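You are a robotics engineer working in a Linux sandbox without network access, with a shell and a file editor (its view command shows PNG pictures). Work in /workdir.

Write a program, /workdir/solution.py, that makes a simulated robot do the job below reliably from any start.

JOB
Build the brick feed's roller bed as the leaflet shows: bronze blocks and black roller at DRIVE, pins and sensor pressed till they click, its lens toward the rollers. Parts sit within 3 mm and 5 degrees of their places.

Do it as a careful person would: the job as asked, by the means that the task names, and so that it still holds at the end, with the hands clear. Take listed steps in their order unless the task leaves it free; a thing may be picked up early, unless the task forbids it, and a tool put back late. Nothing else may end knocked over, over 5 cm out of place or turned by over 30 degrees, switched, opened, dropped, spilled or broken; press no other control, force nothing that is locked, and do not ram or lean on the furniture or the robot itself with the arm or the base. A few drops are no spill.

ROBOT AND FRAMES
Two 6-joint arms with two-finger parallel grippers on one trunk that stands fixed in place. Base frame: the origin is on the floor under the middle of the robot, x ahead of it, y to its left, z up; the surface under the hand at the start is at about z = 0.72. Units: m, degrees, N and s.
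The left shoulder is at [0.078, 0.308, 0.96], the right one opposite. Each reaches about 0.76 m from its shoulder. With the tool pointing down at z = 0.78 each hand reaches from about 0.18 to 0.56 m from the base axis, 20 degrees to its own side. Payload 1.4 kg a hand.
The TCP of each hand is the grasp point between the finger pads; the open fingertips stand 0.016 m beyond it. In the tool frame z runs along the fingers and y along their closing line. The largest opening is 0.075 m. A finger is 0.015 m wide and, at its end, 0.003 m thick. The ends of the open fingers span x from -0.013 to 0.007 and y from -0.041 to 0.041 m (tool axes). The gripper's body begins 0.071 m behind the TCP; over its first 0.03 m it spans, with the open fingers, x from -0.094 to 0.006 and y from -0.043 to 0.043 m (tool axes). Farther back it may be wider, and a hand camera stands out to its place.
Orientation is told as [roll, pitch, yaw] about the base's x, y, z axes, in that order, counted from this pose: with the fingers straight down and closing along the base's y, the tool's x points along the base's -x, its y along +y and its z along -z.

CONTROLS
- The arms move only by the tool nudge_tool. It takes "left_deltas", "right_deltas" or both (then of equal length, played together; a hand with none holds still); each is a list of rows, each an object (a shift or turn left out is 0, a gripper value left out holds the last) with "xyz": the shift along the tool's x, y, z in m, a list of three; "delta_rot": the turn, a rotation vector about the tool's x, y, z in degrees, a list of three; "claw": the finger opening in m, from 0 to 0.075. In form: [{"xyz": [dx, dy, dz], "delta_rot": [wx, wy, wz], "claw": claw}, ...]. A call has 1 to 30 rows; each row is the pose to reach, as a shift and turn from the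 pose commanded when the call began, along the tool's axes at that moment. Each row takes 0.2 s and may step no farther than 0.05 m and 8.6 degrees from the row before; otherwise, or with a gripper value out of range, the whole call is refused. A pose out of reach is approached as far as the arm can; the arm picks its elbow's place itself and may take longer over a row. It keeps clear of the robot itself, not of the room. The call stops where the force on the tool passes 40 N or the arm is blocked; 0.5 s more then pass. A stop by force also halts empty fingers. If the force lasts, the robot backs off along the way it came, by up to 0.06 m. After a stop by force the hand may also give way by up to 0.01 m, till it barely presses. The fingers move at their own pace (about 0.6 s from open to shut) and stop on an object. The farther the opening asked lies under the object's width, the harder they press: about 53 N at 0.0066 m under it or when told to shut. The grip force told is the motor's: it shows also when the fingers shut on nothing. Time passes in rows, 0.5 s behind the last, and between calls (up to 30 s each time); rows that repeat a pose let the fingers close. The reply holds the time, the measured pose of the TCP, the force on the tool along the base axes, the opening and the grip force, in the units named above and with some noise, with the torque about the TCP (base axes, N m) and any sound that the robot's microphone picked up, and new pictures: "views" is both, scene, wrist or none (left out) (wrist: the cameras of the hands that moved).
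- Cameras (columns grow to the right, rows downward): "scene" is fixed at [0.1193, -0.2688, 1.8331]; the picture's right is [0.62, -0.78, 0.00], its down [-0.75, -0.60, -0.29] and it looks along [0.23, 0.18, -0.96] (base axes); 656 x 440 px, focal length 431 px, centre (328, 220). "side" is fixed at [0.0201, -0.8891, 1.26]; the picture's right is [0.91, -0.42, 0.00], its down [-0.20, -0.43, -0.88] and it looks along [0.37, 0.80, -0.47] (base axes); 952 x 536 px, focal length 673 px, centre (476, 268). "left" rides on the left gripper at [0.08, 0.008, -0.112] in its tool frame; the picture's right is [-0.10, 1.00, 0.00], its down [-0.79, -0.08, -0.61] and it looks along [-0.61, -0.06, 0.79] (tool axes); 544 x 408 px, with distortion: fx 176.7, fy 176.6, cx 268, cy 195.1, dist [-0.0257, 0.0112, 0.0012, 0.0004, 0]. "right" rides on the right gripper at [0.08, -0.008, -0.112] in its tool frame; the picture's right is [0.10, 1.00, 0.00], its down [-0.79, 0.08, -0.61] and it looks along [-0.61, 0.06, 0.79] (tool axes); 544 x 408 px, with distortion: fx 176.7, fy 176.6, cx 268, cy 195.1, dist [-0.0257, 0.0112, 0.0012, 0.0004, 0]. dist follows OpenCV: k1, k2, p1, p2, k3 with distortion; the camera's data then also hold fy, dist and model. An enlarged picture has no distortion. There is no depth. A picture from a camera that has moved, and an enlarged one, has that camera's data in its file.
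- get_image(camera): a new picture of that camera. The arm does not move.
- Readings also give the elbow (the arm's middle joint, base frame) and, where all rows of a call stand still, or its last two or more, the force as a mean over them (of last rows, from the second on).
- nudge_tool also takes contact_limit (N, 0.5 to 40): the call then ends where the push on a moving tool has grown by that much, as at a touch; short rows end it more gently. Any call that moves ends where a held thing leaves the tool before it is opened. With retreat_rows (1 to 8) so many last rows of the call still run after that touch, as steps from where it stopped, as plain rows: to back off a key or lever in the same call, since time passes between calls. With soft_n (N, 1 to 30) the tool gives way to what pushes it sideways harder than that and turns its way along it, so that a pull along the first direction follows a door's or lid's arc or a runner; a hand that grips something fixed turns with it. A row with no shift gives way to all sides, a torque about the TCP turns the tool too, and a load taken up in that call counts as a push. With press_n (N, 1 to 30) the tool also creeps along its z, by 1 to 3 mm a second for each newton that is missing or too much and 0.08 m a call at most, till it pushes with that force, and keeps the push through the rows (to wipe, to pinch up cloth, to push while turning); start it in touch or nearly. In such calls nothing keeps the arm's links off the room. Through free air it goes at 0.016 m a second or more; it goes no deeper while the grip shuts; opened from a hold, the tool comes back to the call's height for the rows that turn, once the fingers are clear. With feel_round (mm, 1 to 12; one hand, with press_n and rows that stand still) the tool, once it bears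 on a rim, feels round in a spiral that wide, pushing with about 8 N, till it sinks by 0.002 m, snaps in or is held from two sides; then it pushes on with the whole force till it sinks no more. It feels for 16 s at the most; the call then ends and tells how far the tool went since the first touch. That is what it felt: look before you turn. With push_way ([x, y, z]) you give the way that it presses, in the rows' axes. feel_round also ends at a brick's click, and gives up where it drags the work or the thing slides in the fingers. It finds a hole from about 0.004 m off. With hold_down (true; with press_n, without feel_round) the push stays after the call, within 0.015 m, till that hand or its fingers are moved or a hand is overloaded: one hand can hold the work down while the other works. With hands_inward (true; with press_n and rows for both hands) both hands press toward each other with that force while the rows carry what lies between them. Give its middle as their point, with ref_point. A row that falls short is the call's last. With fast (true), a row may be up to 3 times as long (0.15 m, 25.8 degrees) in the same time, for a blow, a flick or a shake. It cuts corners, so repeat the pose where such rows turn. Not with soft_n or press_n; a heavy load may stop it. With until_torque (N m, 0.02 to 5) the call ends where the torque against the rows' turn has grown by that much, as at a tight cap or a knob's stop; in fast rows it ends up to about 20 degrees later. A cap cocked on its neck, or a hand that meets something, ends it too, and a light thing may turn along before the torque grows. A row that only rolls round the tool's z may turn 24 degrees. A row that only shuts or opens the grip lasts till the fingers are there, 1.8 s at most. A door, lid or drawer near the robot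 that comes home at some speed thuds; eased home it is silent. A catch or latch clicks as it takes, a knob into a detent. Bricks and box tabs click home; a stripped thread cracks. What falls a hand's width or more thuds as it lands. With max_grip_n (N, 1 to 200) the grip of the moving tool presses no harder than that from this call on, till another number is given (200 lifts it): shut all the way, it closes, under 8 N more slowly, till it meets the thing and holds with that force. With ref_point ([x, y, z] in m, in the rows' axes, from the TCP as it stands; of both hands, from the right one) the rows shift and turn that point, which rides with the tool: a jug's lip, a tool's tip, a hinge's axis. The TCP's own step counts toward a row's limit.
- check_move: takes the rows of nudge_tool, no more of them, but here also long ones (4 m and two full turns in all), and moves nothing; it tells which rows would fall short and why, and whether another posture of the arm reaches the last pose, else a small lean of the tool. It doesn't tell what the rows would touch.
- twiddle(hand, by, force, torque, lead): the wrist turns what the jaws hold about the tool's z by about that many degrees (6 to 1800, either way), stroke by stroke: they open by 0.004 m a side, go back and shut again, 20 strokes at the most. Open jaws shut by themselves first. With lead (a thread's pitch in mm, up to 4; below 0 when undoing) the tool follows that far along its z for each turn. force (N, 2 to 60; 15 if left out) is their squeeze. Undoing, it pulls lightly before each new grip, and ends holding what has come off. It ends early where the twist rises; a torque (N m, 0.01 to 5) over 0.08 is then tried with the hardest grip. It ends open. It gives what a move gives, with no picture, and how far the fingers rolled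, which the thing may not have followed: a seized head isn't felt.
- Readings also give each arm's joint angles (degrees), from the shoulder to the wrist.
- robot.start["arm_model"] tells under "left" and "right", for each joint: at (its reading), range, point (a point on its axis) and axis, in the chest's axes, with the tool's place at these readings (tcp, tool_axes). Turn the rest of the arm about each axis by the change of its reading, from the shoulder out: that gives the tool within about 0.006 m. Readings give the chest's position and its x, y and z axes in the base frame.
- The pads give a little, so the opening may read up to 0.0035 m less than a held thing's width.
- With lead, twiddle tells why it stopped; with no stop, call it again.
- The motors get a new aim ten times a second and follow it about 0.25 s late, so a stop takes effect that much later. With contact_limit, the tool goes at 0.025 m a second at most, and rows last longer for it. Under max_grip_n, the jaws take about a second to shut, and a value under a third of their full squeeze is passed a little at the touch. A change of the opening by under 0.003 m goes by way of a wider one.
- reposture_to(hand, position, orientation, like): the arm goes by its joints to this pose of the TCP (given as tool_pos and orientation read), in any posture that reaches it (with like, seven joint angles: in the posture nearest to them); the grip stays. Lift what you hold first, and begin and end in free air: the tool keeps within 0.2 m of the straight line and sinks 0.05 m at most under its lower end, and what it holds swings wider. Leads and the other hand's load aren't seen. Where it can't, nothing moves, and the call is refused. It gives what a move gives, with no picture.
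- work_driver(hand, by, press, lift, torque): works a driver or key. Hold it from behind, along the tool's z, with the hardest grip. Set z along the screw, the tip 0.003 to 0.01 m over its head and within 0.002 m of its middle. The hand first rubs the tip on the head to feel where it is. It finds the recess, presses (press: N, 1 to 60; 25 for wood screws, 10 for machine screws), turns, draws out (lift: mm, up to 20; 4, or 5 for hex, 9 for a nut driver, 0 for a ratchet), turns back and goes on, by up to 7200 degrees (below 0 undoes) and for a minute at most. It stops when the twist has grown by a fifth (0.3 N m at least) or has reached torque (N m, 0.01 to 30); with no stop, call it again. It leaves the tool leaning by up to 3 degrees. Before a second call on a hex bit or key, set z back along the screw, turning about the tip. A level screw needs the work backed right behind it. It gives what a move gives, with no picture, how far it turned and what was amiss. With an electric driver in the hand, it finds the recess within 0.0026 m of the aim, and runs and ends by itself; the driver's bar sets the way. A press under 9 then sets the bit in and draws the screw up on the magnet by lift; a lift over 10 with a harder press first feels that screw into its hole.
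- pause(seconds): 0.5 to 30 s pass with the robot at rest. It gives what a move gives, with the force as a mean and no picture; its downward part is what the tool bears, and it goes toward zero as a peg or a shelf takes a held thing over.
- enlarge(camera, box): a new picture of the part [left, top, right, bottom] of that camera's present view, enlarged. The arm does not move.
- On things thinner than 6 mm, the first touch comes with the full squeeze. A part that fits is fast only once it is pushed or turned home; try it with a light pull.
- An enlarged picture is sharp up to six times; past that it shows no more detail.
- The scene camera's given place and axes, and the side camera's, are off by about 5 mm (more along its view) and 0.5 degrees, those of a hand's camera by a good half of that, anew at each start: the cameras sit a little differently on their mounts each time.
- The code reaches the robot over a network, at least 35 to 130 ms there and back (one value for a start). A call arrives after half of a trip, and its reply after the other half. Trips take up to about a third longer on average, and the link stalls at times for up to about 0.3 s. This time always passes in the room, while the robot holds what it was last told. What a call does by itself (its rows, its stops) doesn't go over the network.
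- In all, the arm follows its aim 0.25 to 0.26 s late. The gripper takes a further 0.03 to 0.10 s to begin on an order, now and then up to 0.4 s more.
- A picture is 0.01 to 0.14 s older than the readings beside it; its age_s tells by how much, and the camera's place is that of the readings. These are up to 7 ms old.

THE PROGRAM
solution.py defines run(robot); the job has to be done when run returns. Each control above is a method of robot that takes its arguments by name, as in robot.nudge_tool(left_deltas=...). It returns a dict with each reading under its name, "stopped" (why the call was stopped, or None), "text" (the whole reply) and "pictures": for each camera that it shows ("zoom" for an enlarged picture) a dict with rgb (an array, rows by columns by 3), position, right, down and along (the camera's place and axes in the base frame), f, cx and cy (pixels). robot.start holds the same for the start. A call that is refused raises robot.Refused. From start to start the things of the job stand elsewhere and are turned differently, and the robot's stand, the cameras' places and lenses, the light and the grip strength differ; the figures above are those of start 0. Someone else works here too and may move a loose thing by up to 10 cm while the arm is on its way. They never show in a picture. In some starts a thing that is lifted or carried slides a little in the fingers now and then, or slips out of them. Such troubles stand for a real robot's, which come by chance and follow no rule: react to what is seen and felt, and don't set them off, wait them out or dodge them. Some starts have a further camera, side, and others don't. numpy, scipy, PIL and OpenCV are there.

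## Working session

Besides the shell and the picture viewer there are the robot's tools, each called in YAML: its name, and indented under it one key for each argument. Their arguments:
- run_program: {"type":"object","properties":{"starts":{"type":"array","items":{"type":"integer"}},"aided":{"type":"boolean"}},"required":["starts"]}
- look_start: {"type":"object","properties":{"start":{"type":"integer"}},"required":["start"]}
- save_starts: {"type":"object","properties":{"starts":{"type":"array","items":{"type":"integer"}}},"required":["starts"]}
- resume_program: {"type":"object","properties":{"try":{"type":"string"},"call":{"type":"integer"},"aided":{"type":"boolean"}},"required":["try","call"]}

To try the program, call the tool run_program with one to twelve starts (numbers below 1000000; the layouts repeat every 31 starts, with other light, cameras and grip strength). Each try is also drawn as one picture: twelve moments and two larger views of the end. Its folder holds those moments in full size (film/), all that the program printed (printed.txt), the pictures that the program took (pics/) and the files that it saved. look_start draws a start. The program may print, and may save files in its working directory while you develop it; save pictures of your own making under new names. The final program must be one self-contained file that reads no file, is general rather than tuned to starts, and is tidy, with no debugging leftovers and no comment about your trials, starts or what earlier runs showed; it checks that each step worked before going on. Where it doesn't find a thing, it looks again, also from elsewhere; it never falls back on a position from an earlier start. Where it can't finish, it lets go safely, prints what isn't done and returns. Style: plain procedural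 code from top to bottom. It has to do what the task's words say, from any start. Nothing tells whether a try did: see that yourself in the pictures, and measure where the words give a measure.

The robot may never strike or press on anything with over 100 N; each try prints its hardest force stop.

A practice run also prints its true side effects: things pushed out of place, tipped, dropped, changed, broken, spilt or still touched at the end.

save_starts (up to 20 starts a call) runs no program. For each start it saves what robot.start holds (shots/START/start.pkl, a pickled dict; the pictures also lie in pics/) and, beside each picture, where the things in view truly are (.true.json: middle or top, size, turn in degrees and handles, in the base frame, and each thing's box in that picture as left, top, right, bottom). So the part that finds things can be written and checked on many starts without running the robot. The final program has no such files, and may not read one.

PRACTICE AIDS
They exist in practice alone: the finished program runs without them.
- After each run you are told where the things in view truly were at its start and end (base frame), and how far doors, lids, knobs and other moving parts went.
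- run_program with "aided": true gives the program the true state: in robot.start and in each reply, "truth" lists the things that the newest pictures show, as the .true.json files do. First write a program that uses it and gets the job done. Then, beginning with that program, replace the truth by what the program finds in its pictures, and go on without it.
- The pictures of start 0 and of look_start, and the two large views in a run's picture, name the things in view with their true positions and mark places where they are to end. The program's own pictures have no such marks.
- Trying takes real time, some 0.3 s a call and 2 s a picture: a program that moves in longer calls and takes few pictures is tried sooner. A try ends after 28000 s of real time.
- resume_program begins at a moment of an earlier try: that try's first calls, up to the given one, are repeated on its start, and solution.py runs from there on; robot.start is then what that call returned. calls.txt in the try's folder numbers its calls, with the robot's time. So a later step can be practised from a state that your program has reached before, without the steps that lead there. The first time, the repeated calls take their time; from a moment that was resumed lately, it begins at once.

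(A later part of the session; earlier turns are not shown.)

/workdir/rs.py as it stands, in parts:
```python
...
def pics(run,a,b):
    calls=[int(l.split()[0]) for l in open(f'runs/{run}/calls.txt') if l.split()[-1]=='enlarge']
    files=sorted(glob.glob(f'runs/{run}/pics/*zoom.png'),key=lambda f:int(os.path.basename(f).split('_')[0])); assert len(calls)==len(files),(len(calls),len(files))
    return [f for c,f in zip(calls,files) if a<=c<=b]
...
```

```bash
cd /workdir; grep -v -E "  > |see frame" runs/019_start10/log.txt | cut -c1-150 | sed -n '8,75p'; for s in 5 18 9; do echo == $s; grep -v -E "  > |see frame" runs/019_start$s/log.txt | awk '/DROP drive/{f=1} f' | head -24 | cut -c1-150; done
```

```text
39   see block 0.83 [ 0.8 -0.3 -0.2  0.2 -1.  -0.1]
39 in hand [ 0.9 -0.3 -0.2  0.2 -1.  -0.1]
39 PUT right 0.58 [70.  90.  61.8 -4.7 -4.7 89.9] q [ 23.5  64.5  55.1  24.6  45.  -54.9]
44   see block 0.82 [-0.   0.3 -0.8 -0.7 -0.6 -0.1]
44 in hand [-0.3  0.3 -0.8 -0.7  0.1 -0. ]
45 hover [0. 0. 0.] [-3.8 -0.1 28.6] F [ 3.6  1.4 -1.4] turn [-0.4  0.2 -0.1]
46 push 22.70 [0. 0. 0.] -> [-1.1  1.5 24.6] F [-3.   0.5  0.6]
47 push 24.20 [ 0.7 -0.  -0.3] -> [ 2.6 -0.5 23.2] F [-4.2 -0.3  0.2]
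48 push 19.40 [ 0.4 -0.  -1. ] -> [ 2.5  0.6 16.5] F [0.3 0.5 0. ]
49 push 13 [-0.  0. -1.] -> [ 6.5  2.1 11.8] F [-2.9  0.5  0.2]
50   see block 0.94 [-0.3 -1.2  0.  -1.4 -0.3 -0.1]
50 in hand [-0.2 -1.2  0.  -1.4  0.3 -0.1]
50 in at [ 6.2  0.6 11.9]
55   see block 0.76 [-0.8  0.4 -2.7 -1.   1.   0.8]
55   see block 0.94 [ -6.9   5.  -17.3   1.4   3.3   1. ]
55 seat [-1.1  6.7 -4.1 -0.2  0.4  0.9]
55 gap 3.75 False
55 gap 3.75 False
55 checkpoint
55 plan bronze block 0 0.77 [582.3  36.2 758.9]
68   see block 0.65 [-3.1 -6.6 -8.7  0.8  2.  -0.7]
69 checkpoint
69 plan bronze block 0 1.22 [217.8  15.7 732.2]
72   see block 0.84 [-0.4 -3.5  0.5 -2.   1.3  0.4]
72 TAKE left 1.10 lean 37.14 cant 0.18 open 28.40 q [ 34.4  40.5 132.5   4.5  55.  100.9]
75   see block 0.87 [-0.4 -0.5  0.7 -0.3 -0.5 -0. ]
79 grasp miss [-1.6 -0.3  0.3 -0.  -0.  -0.1]
82   see block 0.88 [-0.7 -1.   3.1  1.3 -0.8  0. ]
82 in hand [-0.7 -1.   3.1  1.3 -0.8  0. ]
82 PUT left 0.77 [70.  90.  61.8 -4.7 -4.7 89.9] q [ 14.3  76.4  39.1  52.3  57.7 107.6]
83 DROP bronze block [-59.8  44.5 110.3  -2.2  -2.8  79. ]
86 MISHAP practice drop
103 plan bronze block 0 inf [596.4  23.9 739.8]
103 plan bronze block 1 inf [596.4  23.9 739.8]
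103 plan bronze block 2 4.95 [596.4  23.9 739.8]
106   see block 0.50 [-7.8  8.5  5.2  1.3 -7.9  8.5]
107 checkpoint
107 plan bronze block 0 0.28 [ 524.8 -144.5  739.5]
109   see block 0.96 [-0.5 -0.4 -4.3  0.2  1.  -0. ]
110 checkpoint
110 plan bronze block 0 0.36 [ 524.4 -144.6  737.1]
112   see block 0.88 [ 1.4 -0.5 -0.7  1.1 -0.1  0.4]
113 checkpoint
113 plan bronze block 0 0.40 [ 525.4 -144.8  736.6]
115   see block 0.96 [-0.4  3.1 -0.  -0.1 -0.8  0.2]
116 checkpoint
116 plan bronze block 0 0.48 [ 523.8 -143.5  737.6]
118   see block 0.85 [ 1.5 -3.4 -2.9  0.2  1.2  0.3]
119 checkpoint
119 plan bronze block 0 0.54 [ 525.  -145.3  735.8]
122   see block 0.95 [ 0.3  3.8  0.3 -1.5  0.1  0.8]
123 checkpoint
123 plan bronze block 0 1.20 [ 525.5 -142.9  736.3]
125   see block 0.82 [-0.6  0.9  0.1  0.2  0.2  0.3]
126 checkpoint
126 plan bronze block 0 1.28 [ 525.1 -142.3  736.7]
128   see block 0.95 [-0.4 -3.3 -0.3  0.5  1.  -1.3]
129 checkpoint
129 plan bronze block 0 1.35 [ 524.1 -143.7  737.3]
131   see block 0.90 [ 1.  -1.4 -1.4  1.1  0.1  0.5]
132 checkpoint
132 plan bronze block 0 1.34 [ 524.9 -144.4  736.3]
137   see block 0.96 [ 5.7 -2.7  5.6 -1.7 -0.1  0.6]
138 checkpoint
138 plan bronze block 0 5.54 [ 527.5 -150.3  736.5]
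138 plan bronze block 1 1.88 [ 527.5 -150.3  736.5]
142   see block 0.62 [-2.6  7.3 -1.4 -3.5 -0.6  0.2]
143 checkpoint
== 5
335 DROP drive roller [ -7.   63.6 105.5  -0.3  -2.1  -5.6]
338 MISHAP practice drop
354 plan drive roller 0 inf [ 564.2 -102.3  787.3]
354 plan drive roller 1 inf [ 564.2 -102.3  787.3]
354 plan drive roller 2 inf [ 564.2 -102.3  787.3]
354 DRAG right 17.99 lean 30.00 step [ 0. 35.  0.] q [21.3 48.4 73.7 25.9 84.6 -8. ]
356   see roller 0.95 [ 0.5 -0.6 -7.6  2.6  0.1 -0.2]
358   see roller 0.93 [ 0.4 -0.2 -0.8 -2.   0.3 -0.3]
361 drag from [-1.7 -0.8 -1.3] [0.4 0.  4.1]
362 drag to [-6.6 40.7 -7.8] [-1.4 -1.3  0.8]
377 checkpoint
377 plan drive roller 0 inf [ 564.5 -100.4  788.5]
377 plan drive roller 1 inf [ 564.5 -100.4  788.5]
377 plan drive roller 2 inf [ 564.5 -100.4  788.5]
377 DRAG right 17.82 lean 35.00 step [ 0. 35.  0.] q [ 25.1  45.9  79.6  19.9 103.   20.5]
379   see roller 0.91 [ 1.5 -0.4 -9.7 -0.5  0.5 -0.3]
381   see roller 0.93 [ 0.1 -1.3 -0.1  0.3  0.  -0.1]
384 drag from [-2.1 -1.2 -1.2] [-1.6 -0.5  6. ]
385 drag to [ -7.4  40.7 -10.8] [-1.4 -1.5  0. ]
401 checkpoint
401 plan drive roller 0 inf [564.8 -98.8 789.1]
401 plan drive roller 1 inf [564.8 -98.8 789.1]
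401 plan drive roller 2 inf [564.8 -98.8 789.1]
401 DRAG right 17.68 lean 35.00 step [ 0. 35.  0.] q [ 17.9  49.1  72.6  28.6  66.4 -37. ]
== 18
355 DROP drive roller [-10.9  13.5  99.6   7.9   0.8 -16.7]
358 MISHAP practice drop
379 plan drive roller 0 inf [505.2  56.5 788.4]
379 plan drive roller 1 inf [505.2  56.5 788.4]
379 plan drive roller 2 inf [505.2  56.5 788.4]
379 DRAG left 15.75 lean 30.00 step [ -0. -35.   0.] q [ 24.9  45.9  77.   30.2  71.4 -29.3]
381   see roller 0.97 [  0.5  -1.  -10.2   3.7   0.5   0.2]
383   see roller 0.93 [-1.5 -1.4 -0.2  0.1  0.2 -0.1]
386 drag from [-2.4  1.4 -1.5] [-0.5  1.1  4.3]
387 drag to [ -4.3 -41.8  -8.8] [-1.3  0.9 -0.7]
407 checkpoint
407 plan drive roller 0 inf [505.5  56.7 785.8]
407 plan drive roller 1 inf [505.5  56.7 785.8]
407 plan drive roller 2 inf [505.5  56.7 785.8]
407 DRAG left 18.11 lean 25.00 step [ 0. 35.  0.] q [27.8 48.1 73.1 32.5 87.1 -0.1]
409   see roller 0.94 [ 0.6 -0.  -7.7  3.2 -0.6  0.1]
411   see roller 0.91 [ 0.2  0.4 -0.3 -1.8  0.5  0.1]
414 drag from [-1.5  0.1 -1.5] [-0.4  0.6  2.5]
415 drag to [ -4.7  47.6 -10.1] [ 1.6 -0.4 -0.9]
434 checkpoint
434 plan drive roller 0 inf [505.5  59.  786.5]
434 plan drive roller 1 inf [505.5  59.  786.5]
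434 plan drive roller 2 inf [505.5  59.  786.5]
434 DRAG left 18.23 lean 25.00 step [ 0. 35.  0.] q [ 29.3  49.4  69.9  37.4 100.   28.9]
== 9
264 DROP drive roller [-14.1 -80.3 108.3   6.3   2.2 -40.9]
267 MISHAP practice drop
282 plan drive roller 0 0.44 [545.2 -94.  744.7]
285   see roller 0.89 [ 0.2 -2.3 -2.   0.1  0.8  0.4]
285 TAKE left 0.46 lean 50.99 cant -0.58 open 52.40 q [ 34.   64.7  70.1  -1.4  62.7 -21.9]
287   see roller 0.83 [-1.1 -1.2 -0.1  0.3  0.  -0.1]
291 grasp miss [-0.4  0.6 -0.6 -0.   0.1  0. ]
294   see roller 0.80 [ 0.5 -1.6 -0.5 -0.2 -0.   0.8]
294 in hand [ 0.5 -1.6 -0.5 -0.2 -0.   0.8]
294 PUT left 0.33 [ 0.  90.  50.7  0.  -5.  -0. ] q [ 33.3  40.8 117.  -29.9 116.1  22.4]
295 DROP drive roller [  2.4  60.6 101.3   1.9   0.9 -11.2]
298 MISHAP practice drop
314 plan drive roller 0 inf [525.2  55.9 779.7]
314 plan drive roller 1 inf [525.2  55.9 779.7]
314 plan drive roller 2 inf [525.2  55.9 779.7]
314 DRAG left 19.48 lean 25.00 step [ 0. 35.  0.] q [29.1 47.2 75.7 30.7 96.1 14.8]
316   see roller 0.88 [ 0.1 -0.1 -1.9  4.7 -0.3  0.1]
318   see roller 0.88 [-0.5 -0.7 -0.1  1.3 -0.2  0.1]
321 drag from [-1.7  1.  -1.4] [-0.8  0.2  4.6]
322 drag to [ -4.8  46.6 -10. ] [ 2.  -1.3 -0.8]
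336 checkpoint
336 plan drive roller 0 inf [526.1  55.9 777. ]
336 plan drive roller 1 inf [526.1  55.9 777. ]
336 plan drive roller 2 inf [526.1  55.9 777. ]
```

```bash
cd /workdir; export OMP_NUM_THREADS=1; grep -c DRAG runs/01[78]*/log.txt | grep -v ":0"; ls shots/15/pics; cat > /tmp/a.py <<'E'
exec(open('rs.py').read())
a=cv2.imread('start0/pics/000_side.png'); print(a.shape)
fs=glob.glob('shots/15/pics/*left.png')+glob.glob('shots/15/pics/*right.png'); ims=[(255*(cv2.imread(f)/255.)**.7).astype(np.uint8) for f in fs]
b=(255*(cv2.imread(pics('019_start15',58,58)[0])/255.)**.5).astype(np.uint8)
top=np.hstack([cv2.resize(a,(1088,612)),np.zeros((612,544,3),np.uint8)])
cv2.imwrite('/tmp/m.png',np.vstack([top,np.hstack([cv2.resize(i,(544,408)) for i in ims+[b]])]))
E
python3 /tmp/a.py
```

```text
runs/018_start0/log.txt:1
runs/018_start11/log.txt:1
000_left.json
000_left.png
000_left.true.json
000_right.json
000_right.png
000_right.true.json
000_scene.json
000_scene.png
000_scene.true.json
000_side.json
000_side.png
000_side.true.json
(536, 952, 3)
```

View /tmp/m.png

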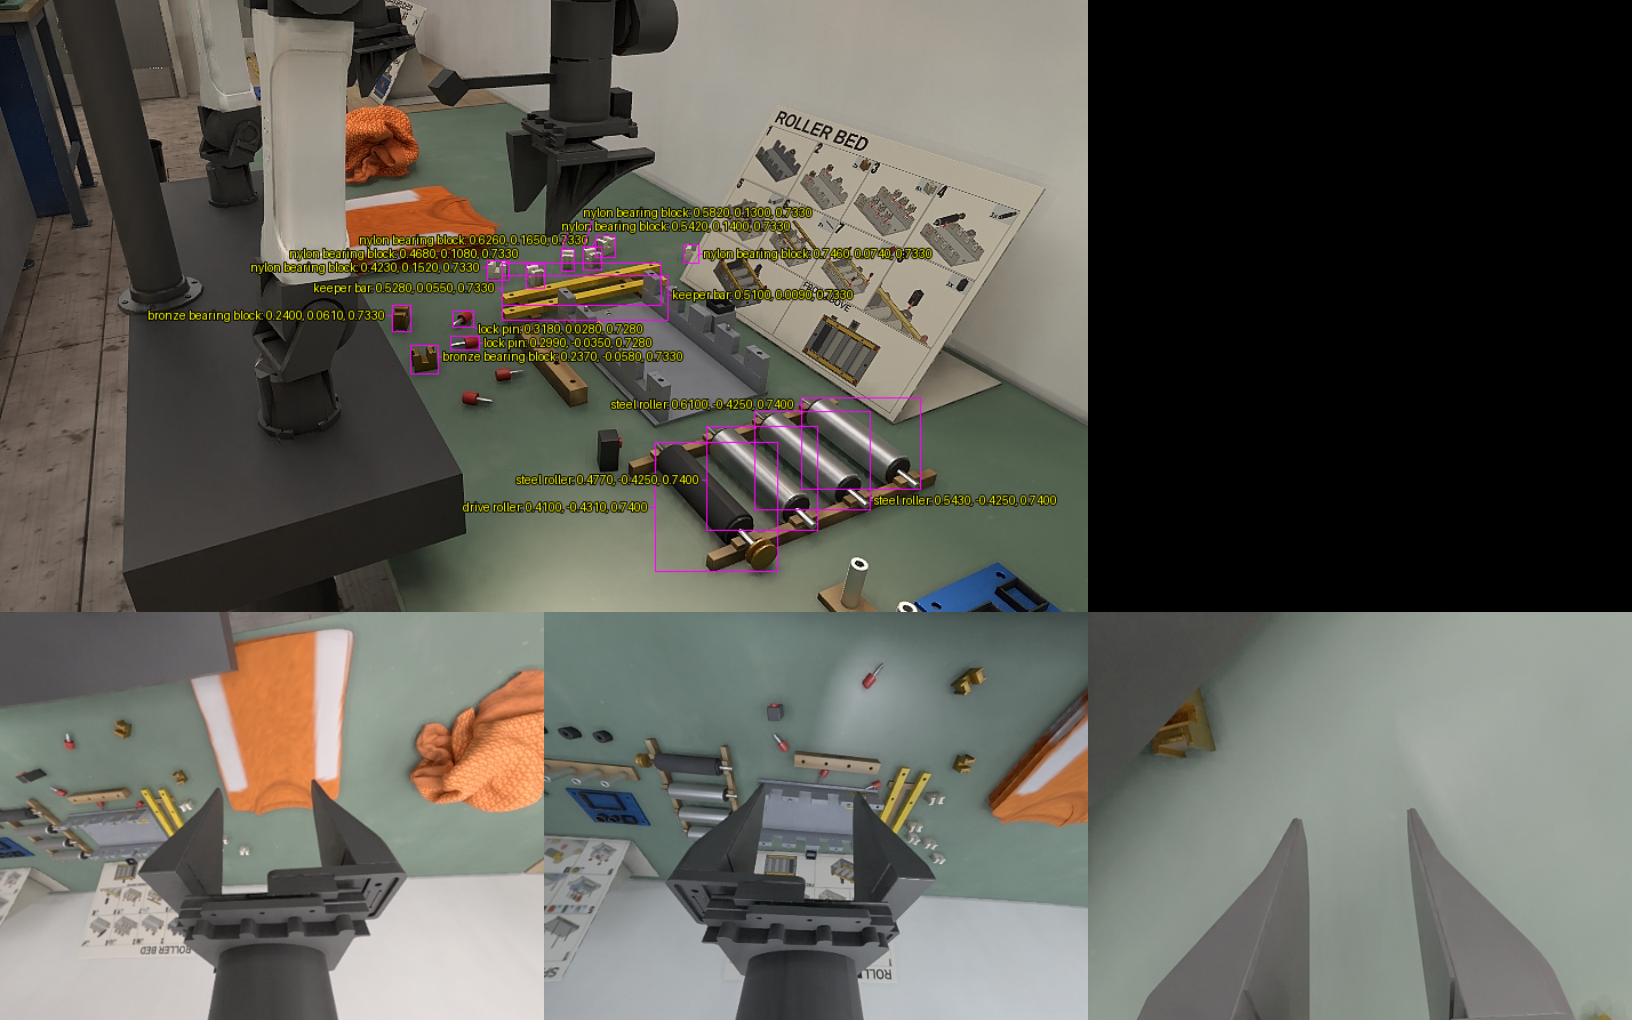

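```bash
cd /workdir; ls; wc -l src/*.py; cat b.sh; cat ed.py
```

```text
__pycache__
b.sh
dev.py
dims2.py
drops.py
ed.py
err1.py
err2.py
f1.py
f2.py
f3.py
f4.py
f5.py
fit2.py
fitdims.py
frameP.pkl
j1.py
j2.py
j3.py
j4.py
j5.py
j6.py
kin.py
lib0.py
mc.py
mc.txt
mc_nylon_block.png
mc_pin.png
mc_sensor.png
mem.py
mk.py
mont.py
old
pics
q1.py
q2.py
q3.py
q4.py
q5.py
q6.py
q7.py
q8.py
r1.py
rs.py
runs
s1.py
shots
solution.py
src
start0
t.py
t2.py
t3.py
tt.sh
x.png
x.py
x0.py
x1.py
x2.py
x3.py
x4.py
    56 src/arm.py
   140 src/geo.py
    63 src/hooks.py
   449 src/job.py
   247 src/motion.py
   233 src/plan.py
    74 src/room.py
   139 src/scene.py
   203 src/see.py
   264 src/survey.py
   104 src/things.py
  1972 total
#!/bin/sh
# b.sh [state file|-] [extra.py] : development build
cd /workdir; cat src/geo.py src/see.py src/arm.py src/things.py src/survey.py src/room.py src/motion.py src/scene.py src/plan.py src/job.py $2 src/hooks.py > solution.py
if [ -f "$1" ]; then echo "RESUME='$(base64 -w0 $1)'; RESUME_CALL=$(basename $1 .z | tr -d a-z)" >> solution.py; else echo "RESUME=None" >> solution.py; fi
python -m py_compile solution.py
def edit(p,*pairs):
    p='/workdir/src/'+p+'.py'; s=open(p).read()
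    for a,b in zip(pairs[::2],pairs[1::2]):
        assert s.count(a)==1,(p,a,s.count(a)); s=s.replace(a,b)
    open(p,'w').write(s)
```

```bash
cd /workdir; cat src/geo.py src/see.py src/arm.py
```

```text
import contextlib
import functools
import itertools

import cv2
import numpy as np
from scipy.spatial import ConvexHull
from scipy.spatial.transform import Rotation

MM = 0.001
DEG = np.pi / 180
EX, EY, EZ = np.eye(3)


# ------------------------------------------------------------------ poses

def pose(position=(0, 0, 0), axes=np.eye(3)):
    T = np.eye(4)
    T[:3, :3], T[:3, 3] = axes, position
    return T


def turn(axis, degrees):
    return pose(axes=Rotation.from_rotvec(np.asarray(axis, float) * degrees * DEG).as_matrix())


def shift(x=0.0, y=0.0, z=0.0):
    """A shift given in millimetres."""
    return pose(np.array([x, y, z], float) * MM)


def turned(T, axis, degrees):
    """The pose T, turned on the spot round an axis of the base."""
    return pose(T[:3, 3]) @ turn(axis, degrees) @ pose(axes=T[:3, :3])


def inverse(T):
    return pose(-T[:3, :3].T @ T[:3, 3], T[:3, :3].T)


def carry(T, points):
    return np.asarray(points) @ T[:3, :3].T + T[:3, 3]


def twist_pose(twist):
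    return pose(twist[:3], Rotation.from_rotvec(twist[3:]).as_matrix())


def pose_twist(T):
    return np.r_[T[:3, 3], Rotation.from_matrix(T[:3, :3]).as_rotvec()]


def unit(v):
    return v / (np.linalg.norm(v, axis=-1, keepdims=True) + 1e-12)


# ------------------------------------------------------------------ shapes (in millimetres)

def box(x, y, z):
    return np.array(list(itertools.product(x, y, z)), float)


def rod(profile, axis=2, at=(0, 0, 0), sides=24):
    """A turned piece from (place along the axis, radius) pairs."""
    a = np.arange(sides) * 2 * np.pi / sides
    points = np.vstack([np.c_[r * np.cos(a), r * np.sin(a), np.full(sides, h)] for h, r in profile])
    return np.roll(points, axis + 1, axis=1) + at


def ring(x, y, z, radius, sides=12):
    a = np.arange(sides + 1) * 2 * np.pi / sides
    return np.c_[x + radius * np.cos(a), y + radius * np.sin(a), np.full(sides + 1, z)]


def depth_in(shape, points):
    """Distance of points from each convex piece of a shape; below zero inside."""
    return np.maximum.reduceat(points @ shape["planes"][:, :3].T + shape["planes"][:, 3], shape["first"], axis=1)


def make_shape(pieces, lines=(), step=2.0, edges=True):
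    """Convex pieces and drawn lines, with sample points along every edge that can show."""
    planes, first, rows = [], [], []
    for piece in pieces:
        hull = ConvexHull(piece * MM)
        first.append(sum(map(len, planes)))
        planes.append(hull.equations[np.unique(np.round(hull.equations, 5), axis=0, return_index=True)[1]])
        for face, others in enumerate(hull.neighbors if edges else ()):
            for corner, other in enumerate(others):
                n1, n2 = hull.equations[face, :3], hull.equations[other, :3]
                if other > face and n1 @ n2 < 0.9999:
                    rows.append((*hull.points[np.delete(hull.simplices[face], corner)], n1, n2, False))
    for line in lines:
        rows += [(a * MM, b * MM, EZ, EZ, True) for a, b in zip(line[:-1], line[1:])]
    shape = {"planes": np.vstack(planes), "first": np.array(first), "pieces": [p * MM for p in pieces]}
    corners = np.vstack(shape["pieces"])
    shape["middle"] = (corners.min(0) + corners.max(0)) / 2
    shape["radius"] = np.linalg.norm(corners - shape["middle"], axis=1).max()
    if not edges:
        return shape
    samples = []
    for a, b, n1, n2, drawn in rows:
        count = max(1, int(np.linalg.norm(b - a) / (step * MM)))
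        samples += [np.r_[a + (b - a) * (k + 0.5) / count, unit(b - a), n1, n2, drawn] for k in range(count)]
    s = np.array(samples)
    points, tangent, n1, n2, drawn = s[:, :3], s[:, 3:6], s[:, 6:9], s[:, 9:12], s[:, 12] > 0
    rounded = (n1 * n2).sum(1) > np.cos(33 * DEG)
    across = np.cross(tangent, n1)
    filled = sum(depth_in(shape, points + 0.2 * MM * (np.cos(a) * n1 + np.sin(a) * across)).min(1) < 0
                 for a in (np.arange(16) + 0.31) * np.pi / 8)
    keep = drawn | np.where(rounded, filled <= 8, (filled != 8) & (filled < 15))
    shape.update(points=points[keep], tangent=tangent[keep], n1=n1[keep], n2=n2[keep], rounded=(rounded & ~drawn)[keep])
    return shape


def joined(things, origin):
    """One shape, told at the pose origin, from several (shape, pose) things."""
    placed = [(shape, inverse(origin) @ T) for shape, T in things]
    whole = make_shape([carry(T, piece) / MM for shape, T in placed for piece in shape["pieces"]], edges=False)
    whole.update({key: np.vstack([shape[key] @ T[:3, :3].T for shape, T in placed]) for key in ("tangent", "n1", "n2")})
    return dict(whole, points=np.vstack([carry(T, shape["points"]) for shape, T in placed]), rounded=np.hstack([shape["rounded"] for shape, _ in placed]))


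def hidden(eye, points, things):
    """Which points one of the (shape, pose) things hides from the eye."""
    out = np.zeros(len(points), bool)
    for shape, T in things:
        back = inverse(T)
        e, p = carry(back, eye), carry(back, points)
        way = unit(e - p)
        to_middle = shape["middle"] - p
        near = np.flatnonzero(~out & (np.linalg.norm(np.cross(to_middle, way), axis=1) < shape["radius"]))
        if not len(near):
            continue
        normal, offset = shape["planes"][:, :3], shape["planes"][:, 3] + 0.05 * MM
        gap, rate = (p[near] + 0.4 * MM * way[near]) @ normal.T + offset, (e - p[near]) @ normal.T
        t = -gap / np.where(np.abs(rate) < 1e-12, 1e-12, rate)
        enter = np.maximum.reduceat(np.where(rate < 0, t, 0), shape["first"], axis=1)
        leave = np.minimum.reduceat(np.where(rate >= 0, t, 1), shape["first"], axis=1)
        out[near] = (np.maximum(enter, 0) < np.minimum(leave, 1)).any(1)
    return out


# ------------------------------------------------------------------ pictures

def camera_pose(picture):
    u, _, vt = np.linalg.svd(np.c_[picture["right"], picture["down"], picture["along"]])
    return pose(picture["position"], u @ vt)


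def make_view(picture, T=None):
    """A picture with the pose T that its camera is believed to have."""
    return {"rgb": picture["rgb"], "T": camera_pose(picture) if T is None else T, "dist": picture.get("dist"),
            "f": np.array([picture["f"], picture.get("fy", picture["f"])]),
            "c": np.array([picture["cx"], picture["cy"]]) - 0.5, "memo": {}}


def project(view, points):
    q = carry(inverse(view["T"]), points)
    xy = q[..., :2] / np.maximum(q[..., 2:], 1e-3)
    if view["dist"] is not None:
        k1, k2, p1, p2 = view["dist"][:4]
        x, y = np.moveaxis(np.clip(xy, -3, 3), -1, 0)
        r2 = x * x + y * y
        radial = 1 + k1 * r2 + k2 * r2 * r2
        xy = np.stack([x * radial + 2 * p1 * x * y + p2 * (r2 + 2 * x * x),
                       y * radial + p1 * (r2 + 2 * y * y) + 2 * p2 * x * y], -1)
    return xy * view["f"] + view["c"]


def on_level(view, pixels, z):
    """Where the rays through pixels of an undistorted view meet the level z."""
    xy = (np.asarray(pixels, float) - view["c"]) / view["f"]
    rays = np.concatenate([xy, np.ones_like(xy[..., :1])], -1) @ view["T"][:3, :3].T
    return view["T"][:3, 3] + rays * (z - view["T"][2, 3]) / rays[..., 2:]


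def in_view(view, uv, margin=3):
    h, w = view["rgb"].shape[:2]
    return (uv[..., 0] > margin) & (uv[..., 0] < w - 1 - margin) & (uv[..., 1] > margin) & (uv[..., 1] < h - 1 - margin)


def sample(image, uv):
    uv = uv.astype(np.float32)
    return cv2.remap(image, uv[..., 0], uv[..., 1], cv2.INTER_LINEAR, borderMode=cv2.BORDER_REPLICATE)


def tones(view):
    """The picture on a scale where dark and bright edges weigh alike."""
    if "tones" not in view["memo"]:
        view["memo"]["tones"] = 100 * np.log(cv2.GaussianBlur(view["rgb"].astype(np.float32), (0, 0), 0.7) + 60)
    return view["memo"]["tones"]


def edge_distances(view):
    """For each of 12 directions, how far each pixel is from an edge that runs that way."""
    if "edges" not in view["memo"]:
        image = tones(view)
        gx, gy = cv2.Sobel(image, cv2.CV_32F, 1, 0) / 8, cv2.Sobel(image, cv2.CV_32F, 0, 1) / 8
        angle = 0.5 * np.arctan2(2 * (gx * gy).mean(2), (gx * gx - gy * gy).mean(2))
        size = np.sqrt((gx * gx + gy * gy).mean(2))
        floor = max(1.2, 2.6 * np.median(size))
        thin = cv2.Canny((50 * size * np.cos(angle)).astype(np.int16), (50 * size * np.sin(angle)).astype(np.int16),
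                         50 * floor, 75 * floor, L2gradient=True) > 0
        maps = [cv2.distanceTransform((~(thin & (np.abs(np.sin(angle - k * np.pi / 12)) < 0.29))).astype(np.uint8),
                                      cv2.DIST_L2, 3) for k in range(12)]
        view["memo"]["edges"] = np.minimum(np.array(maps), 100)
        view["memo"]["floor"] = floor
    return view["memo"]["edges"]


def outline(view, shape, T, others, most=600):
    """The visible edge points of a shape at T: their indices, pixels, picture normals and pixel motion per twist."""
    eye = view["T"][:3, 3]
    to_eye = carry(inverse(T), eye) - shape["points"]
    show = ~shape["rounded"] | ((to_eye * shape["n1"]).sum(1) * (to_eye * shape["n2"]).sum(1) < 0)
    show &= np.abs((unit(to_eye) * shape["tangent"]).sum(1)) < 0.97
    world = carry(T, shape["points"])
    show &= in_view(view, project(view, world)) & ((world - eye) @ view["T"][:3, 2] > 0.02)
    index = np.flatnonzero(show)
    if len(index) > 3 * most:
        index = np.sort(np.random.default_rng(0).choice(index, 3 * most, replace=False))
    index = index[~hidden(eye, world[index], [(shape, T)] + list(others))]
    index = index[np.linspace(0, len(index) - 1, min(most, len(index))).astype(int)]
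    local, world = shape["points"][index], world[index]
    uv = project(view, world)
    slope = np.stack([(project(view, world + 1e-4 * axis) - uv) / 1e-4 for axis in T[:3, :3].T], -1)
    along = unit(np.einsum("nij,nj->ni", slope, shape["tangent"][index]))
    return {"index": index, "uv": uv, "normal": np.c_[-along[:, 1], along[:, 0]], "local": local,
            "motion": np.concatenate([slope, np.cross(local[:, None, :], slope)], 2)}


def edge_offsets(view, line, reach):
    """Offsets and strengths of the edges found along each normal of an outline."""
    edge_distances(view)
    steps = np.arange(-reach - 1, reach + 1.1, 0.5)
    normal = line["normal"]
    grid = line["uv"][:, None, :] + steps[None, :, None] * normal[:, None, :]
    along = np.c_[normal[:, 1], -normal[:, 0]][:, None, :]
    profile = sum(sample(tones(view), grid + k * along) for k in (-1.0, 0.0, 1.0)) / 3
    size = np.sqrt(((profile[:, 2:] - profile[:, :-2]) ** 2).mean(2))
    a, b, c = size[:, :-2], size[:, 1:-1], size[:, 2:]
    peak = (b >= a) & (b > c) & (b > view["memo"]["floor"])
    offset = steps[2:-2] + 0.25 * (a - c) / np.minimum(a - 2 * b + c, -1e-6) * peak
    return offset, peak * b / (b + 4)


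def search_pose(view, shape, T, spread, others, rng, count=1500):
    """A coarse search round T, among twists of covariance spread, for the pose whose edges lie on the picture's."""
    maps = edge_distances(view)
    line = outline(view, shape, T, others, 260)
    if len(line["uv"]) < 12:
        return T
    root = np.linalg.cholesky(spread + 1e-14 * np.eye(6))
    way = np.round(np.arctan2(line["normal"][:, 1], line["normal"][:, 0]) / (np.pi / 12)).astype(int) % 12
    reach = np.einsum("nij,jk->nik", line["motion"], root)
    size = np.sqrt((reach ** 2).sum((1, 2)).mean())
    h, w = maps.shape[1:]
    tries = rng.normal(size=(count, 6)) * 1.2
    tries[0] = 0
    metric = np.einsum("nij,nik->jk", reach, reach) / len(reach)
    values, axes = np.linalg.eigh(metric)
    width = max(size / 3, 1.5)
    while True:
        twists = tries @ root.T
        moved = line["local"] @ Rotation.from_rotvec(twists[:, 3:]).as_matrix().transpose(0, 2, 1) + twists[:, None, :3]
        uv = np.round(project(view, carry(T, moved))).astype(int)
        gap = maps[way, np.clip(uv[..., 1], 0, h - 1), np.clip(uv[..., 0], 0, w - 1)]
        score = (in_view(view, uv, 0) / (1 + (gap / width) ** 2)).mean(1) - 0.003 * (tries ** 2).sum(1)
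        order = np.argsort(-score)
        if width <= 1.5:
            return T @ twist_pose(twists[order[0]])
        best = tries[order[:count // 25]]
        width = max(width * 0.7, 1.49)
        jitter = rng.normal(size=(count, 6)) * np.minimum(0.45, 0.8 * width / np.sqrt(np.maximum(values, 1e-9))) @ axes.T
        jitter[:len(best)] = 0
        tries = np.tile(best, (25, 1)) + jitter


def refine_pose(views, shape, T, centre, spread, others, widths=(2.5, 1.5, 1.0, 0.7)):
    """Pulls the edges of a shape onto those of the views. Gives the pose, its covariance and the share of edges met."""
    prior = np.linalg.inv(spread + 1e-14 * np.eye(6))
    share, cover = 0.0, spread
    for width in widths:
        lines = [(view, outline(view, shape, T, others)) for view in views]
        lines = [(view, line) for view, line in lines if len(line["uv"]) > 5]
        if not lines:
            return T, spread, 0.0
        J = np.vstack([np.einsum("ni,nij->nj", line["normal"], line["motion"]) for _, line in lines])
        offset, strength = map(np.vstack, zip(*[edge_offsets(view, line, int(3 * width) + 1) for view, line in lines]))
        back, step = pose_twist(inverse(T) @ centre), np.zeros(6)
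        for _ in range(6):
            weight = strength * np.exp(-0.5 * ((offset - (J @ step)[:, None]) / width) ** 2)
            total = weight.sum(1)
            aim = (weight * offset).sum(1) / (total + 1e-9)
            trust = total / (total + 0.15) / width ** 2 * min(0.5, 40 / len(J) ** 0.85)
            cover = np.linalg.inv(J.T @ (J * trust[:, None]) + prior)
            step = cover @ (J.T @ (trust * aim) + prior @ back)
        T = T @ twist_pose(step)
        share = float((total > 0.15).mean())
    return T, cover, share


def locate(view, shape, T, spread, others=(), rounds=2):
    """The pose of a shape that is expected at T, as the best of a few searches."""
    found = [refine_pose([view], shape, T, T, spread, others)]
    for seed in range(rounds):
        start = search_pose(view, shape, T, spread, others, np.random.default_rng(seed))
        found.append(refine_pose([view], shape, start, T, spread, others))
    prior = np.linalg.inv(spread + 1e-14 * np.eye(6))
    away = [pose_twist(inverse(T) @ f[0]) for f in found]
    return found[int(np.argmax([f[2] - 0.002 * a @ prior @ a for f, a in zip(found, away)]))]


def spread_of(mm, degrees):
    return np.diag(np.r_[np.broadcast_to(mm, 3) * MM, np.broadcast_to(degrees, 3) * DEG] ** 2)


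def spread_in(spread, source, target):
    """A covariance of twists at the pose source, told at the pose target."""
    T = inverse(target) @ source
    R = T[:3, :3]
    A = np.block([[R, np.cross(T[:3, 3], R.T).T], [np.zeros((3, 3)), R]])
    return A @ spread @ A.T


def stitch(tiles):
    """One view from enlarged pictures of a camera that stood still."""
    views = [make_view(tile) for tile in tiles]
    T, f = views[0]["T"], views[0]["f"]
    maps = [np.diag([*f, 1]) @ T[:3, :3].T @ v["T"][:3, :3] @ np.linalg.inv([[v["f"][0], 0, v["c"][0]], [0, v["f"][1], v["c"][1]], [0, 0, 1]])
            for v in views]
    h, w = views[0]["rgb"].shape[:2]
    corners = np.vstack([cv2.perspectiveTransform(np.float64([[(0, 0), (w - 1, h - 1)]]), H)[0] for H in maps])
    low = corners.min(0)
    size = tuple(np.ceil(corners.max(0) - low).astype(int))
    inside = np.pad(np.ones((h - 4, w - 4), np.float32), 2)
    rgb, weight = np.zeros((*size[::-1], 3), np.uint8), np.zeros(size[::-1], np.float32)
    for v, H in zip(views, maps):
        H = np.array([[1, 0, -low[0]], [0, 1, -low[1]], [0, 0, 1]]) @ H
        share = cv2.warpPerspective(inside, H, size)
        rgb = cv2.blendLinear(rgb, cv2.warpPerspective(v["rgb"], H, size, flags=cv2.INTER_CUBIC), weight, share)
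        weight += share
    return {"rgb": rgb, "T": T, "f": f, "c": -low, "dist": None, "memo": {}}


# ------------------------------------------------------------------ the arms' geometry (joint angles in degrees)

SIDE = {"left": 1, "right": -1}
DOWN = np.diag([-1.0, 1.0, -1.0])
LOWEST = np.array([-100, -60, 14, -86, 8, -114])
HIGHEST = np.array([100, 110, 165, 86, 172, 114])
UPPER_ARM, FOREARM = 0.264, np.hypot(0.245, 0.06)


def chain(hand, q):
    """The tool's pose, the Jacobian per degree and the weight's torque on each joint."""
    s = SIDE[hand]
    points = np.c_[[0.06, 0.08, 0.08, 0.325, 0.325, 0.325], np.full(6, 0.3 * s), [0.92, 0.96, 1.224, 1.284, 1.21, 1.17]]
    axes = np.array([-s * EZ, EY, EY, EY, s * EX, s * EZ])
    T = np.eye(4)
    for k, angle in enumerate(q - np.array([0, 0, 90, 90, 90, 0])):
        step = pose(points[k]) @ turn(axes[k], angle) @ pose(-points[k])
        points[k], axes[k], T = carry(T, points[k]), T[:3, :3] @ axes[k], T @ step
    T = T @ pose((0.281, 0.3 * s, 1.0437), DOWN)
    masses = [(1, points[1:3].mean(0), 1.2), (2, points[2:4].mean(0), 1.0), (3, points[4], 0.45), (5, carry(T, (-0.04, 0, -0.1)), 0.9)]
    weight = [sum(np.cross(c - points[j], -9.8 * m * EZ) @ axes[j] for k, c, m in masses if k >= j) for j in range(6)]
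    return T, np.vstack([np.cross(axes, T[:3, 3] - points).T, axes.T]) * DEG, np.array(weight)


def joints_for(hand, T):
    """The joint angles for one or many tool poses, and how much longer the arm could stretch."""
    s = SIDE[hand]
    x, z = T[..., :3, 0], T[..., :3, 2]
    w = T[..., :3, 3] - 0.1663 * z - 0.044 * x - (0.06, 0.3 * s, 0.96)
    swing = np.arctan2(w[..., 1], w[..., 0])
    out = np.stack([np.cos(swing), np.sin(swing), 0 * swing], -1)
    aside = np.arcsin(np.clip(np.cross(out, z)[..., 2], -1, 1))
    pitch = np.arctan2((z * out).sum(-1), z[..., 2]) % (2 * np.pi)
    r, h = (w * out).sum(-1) - 0.02 - 0.074 * np.sin(pitch), w[..., 2] - 0.074 * np.cos(pitch)
    span = np.hypot(r, h)
    bend = np.arccos(np.clip((span ** 2 - UPPER_ARM ** 2 - FOREARM ** 2) / (2 * UPPER_ARM * FOREARM), -1, 1))
    shoulder = np.arctan2(r, h) - np.arctan2(FOREARM * np.sin(bend), UPPER_ARM + FOREARM * np.cos(bend))
    elbow = bend + np.arctan2(0.06, 0.245)
    x0 = np.cos(pitch)[..., None] * out - np.sin(pitch)[..., None] * EZ
    roll = np.arctan2((x * np.cross(z, x0)).sum(-1), (x * x0).sum(-1))
    q = np.stack([-s * swing, shoulder, elbow, pitch - shoulder - elbow, np.pi / 2 + s * aside, -s * roll], -1)
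    return q / DEG, UPPER_ARM + FOREARM - span


def read_pose(reading, hand):
    return pose(reading[hand + "_tool_pos"], Rotation.from_euler("xyz", reading[hand + "_orientation"], degrees=True).as_matrix() @ DOWN)


def read_joints(reading, hand):
    """The joint readings, with their rounding evened out by the finer reading of the tool's place."""
    q = np.delete(reading[hand + "_joint angles"], 2)
    T, J, _ = chain(hand, q)
    J = J[:3] / MM
    return q + J.T @ np.linalg.solve(J @ J.T + 4 * np.eye(3), (reading[hand + "_tool_pos"] - T[:3, 3]) / MM)
```

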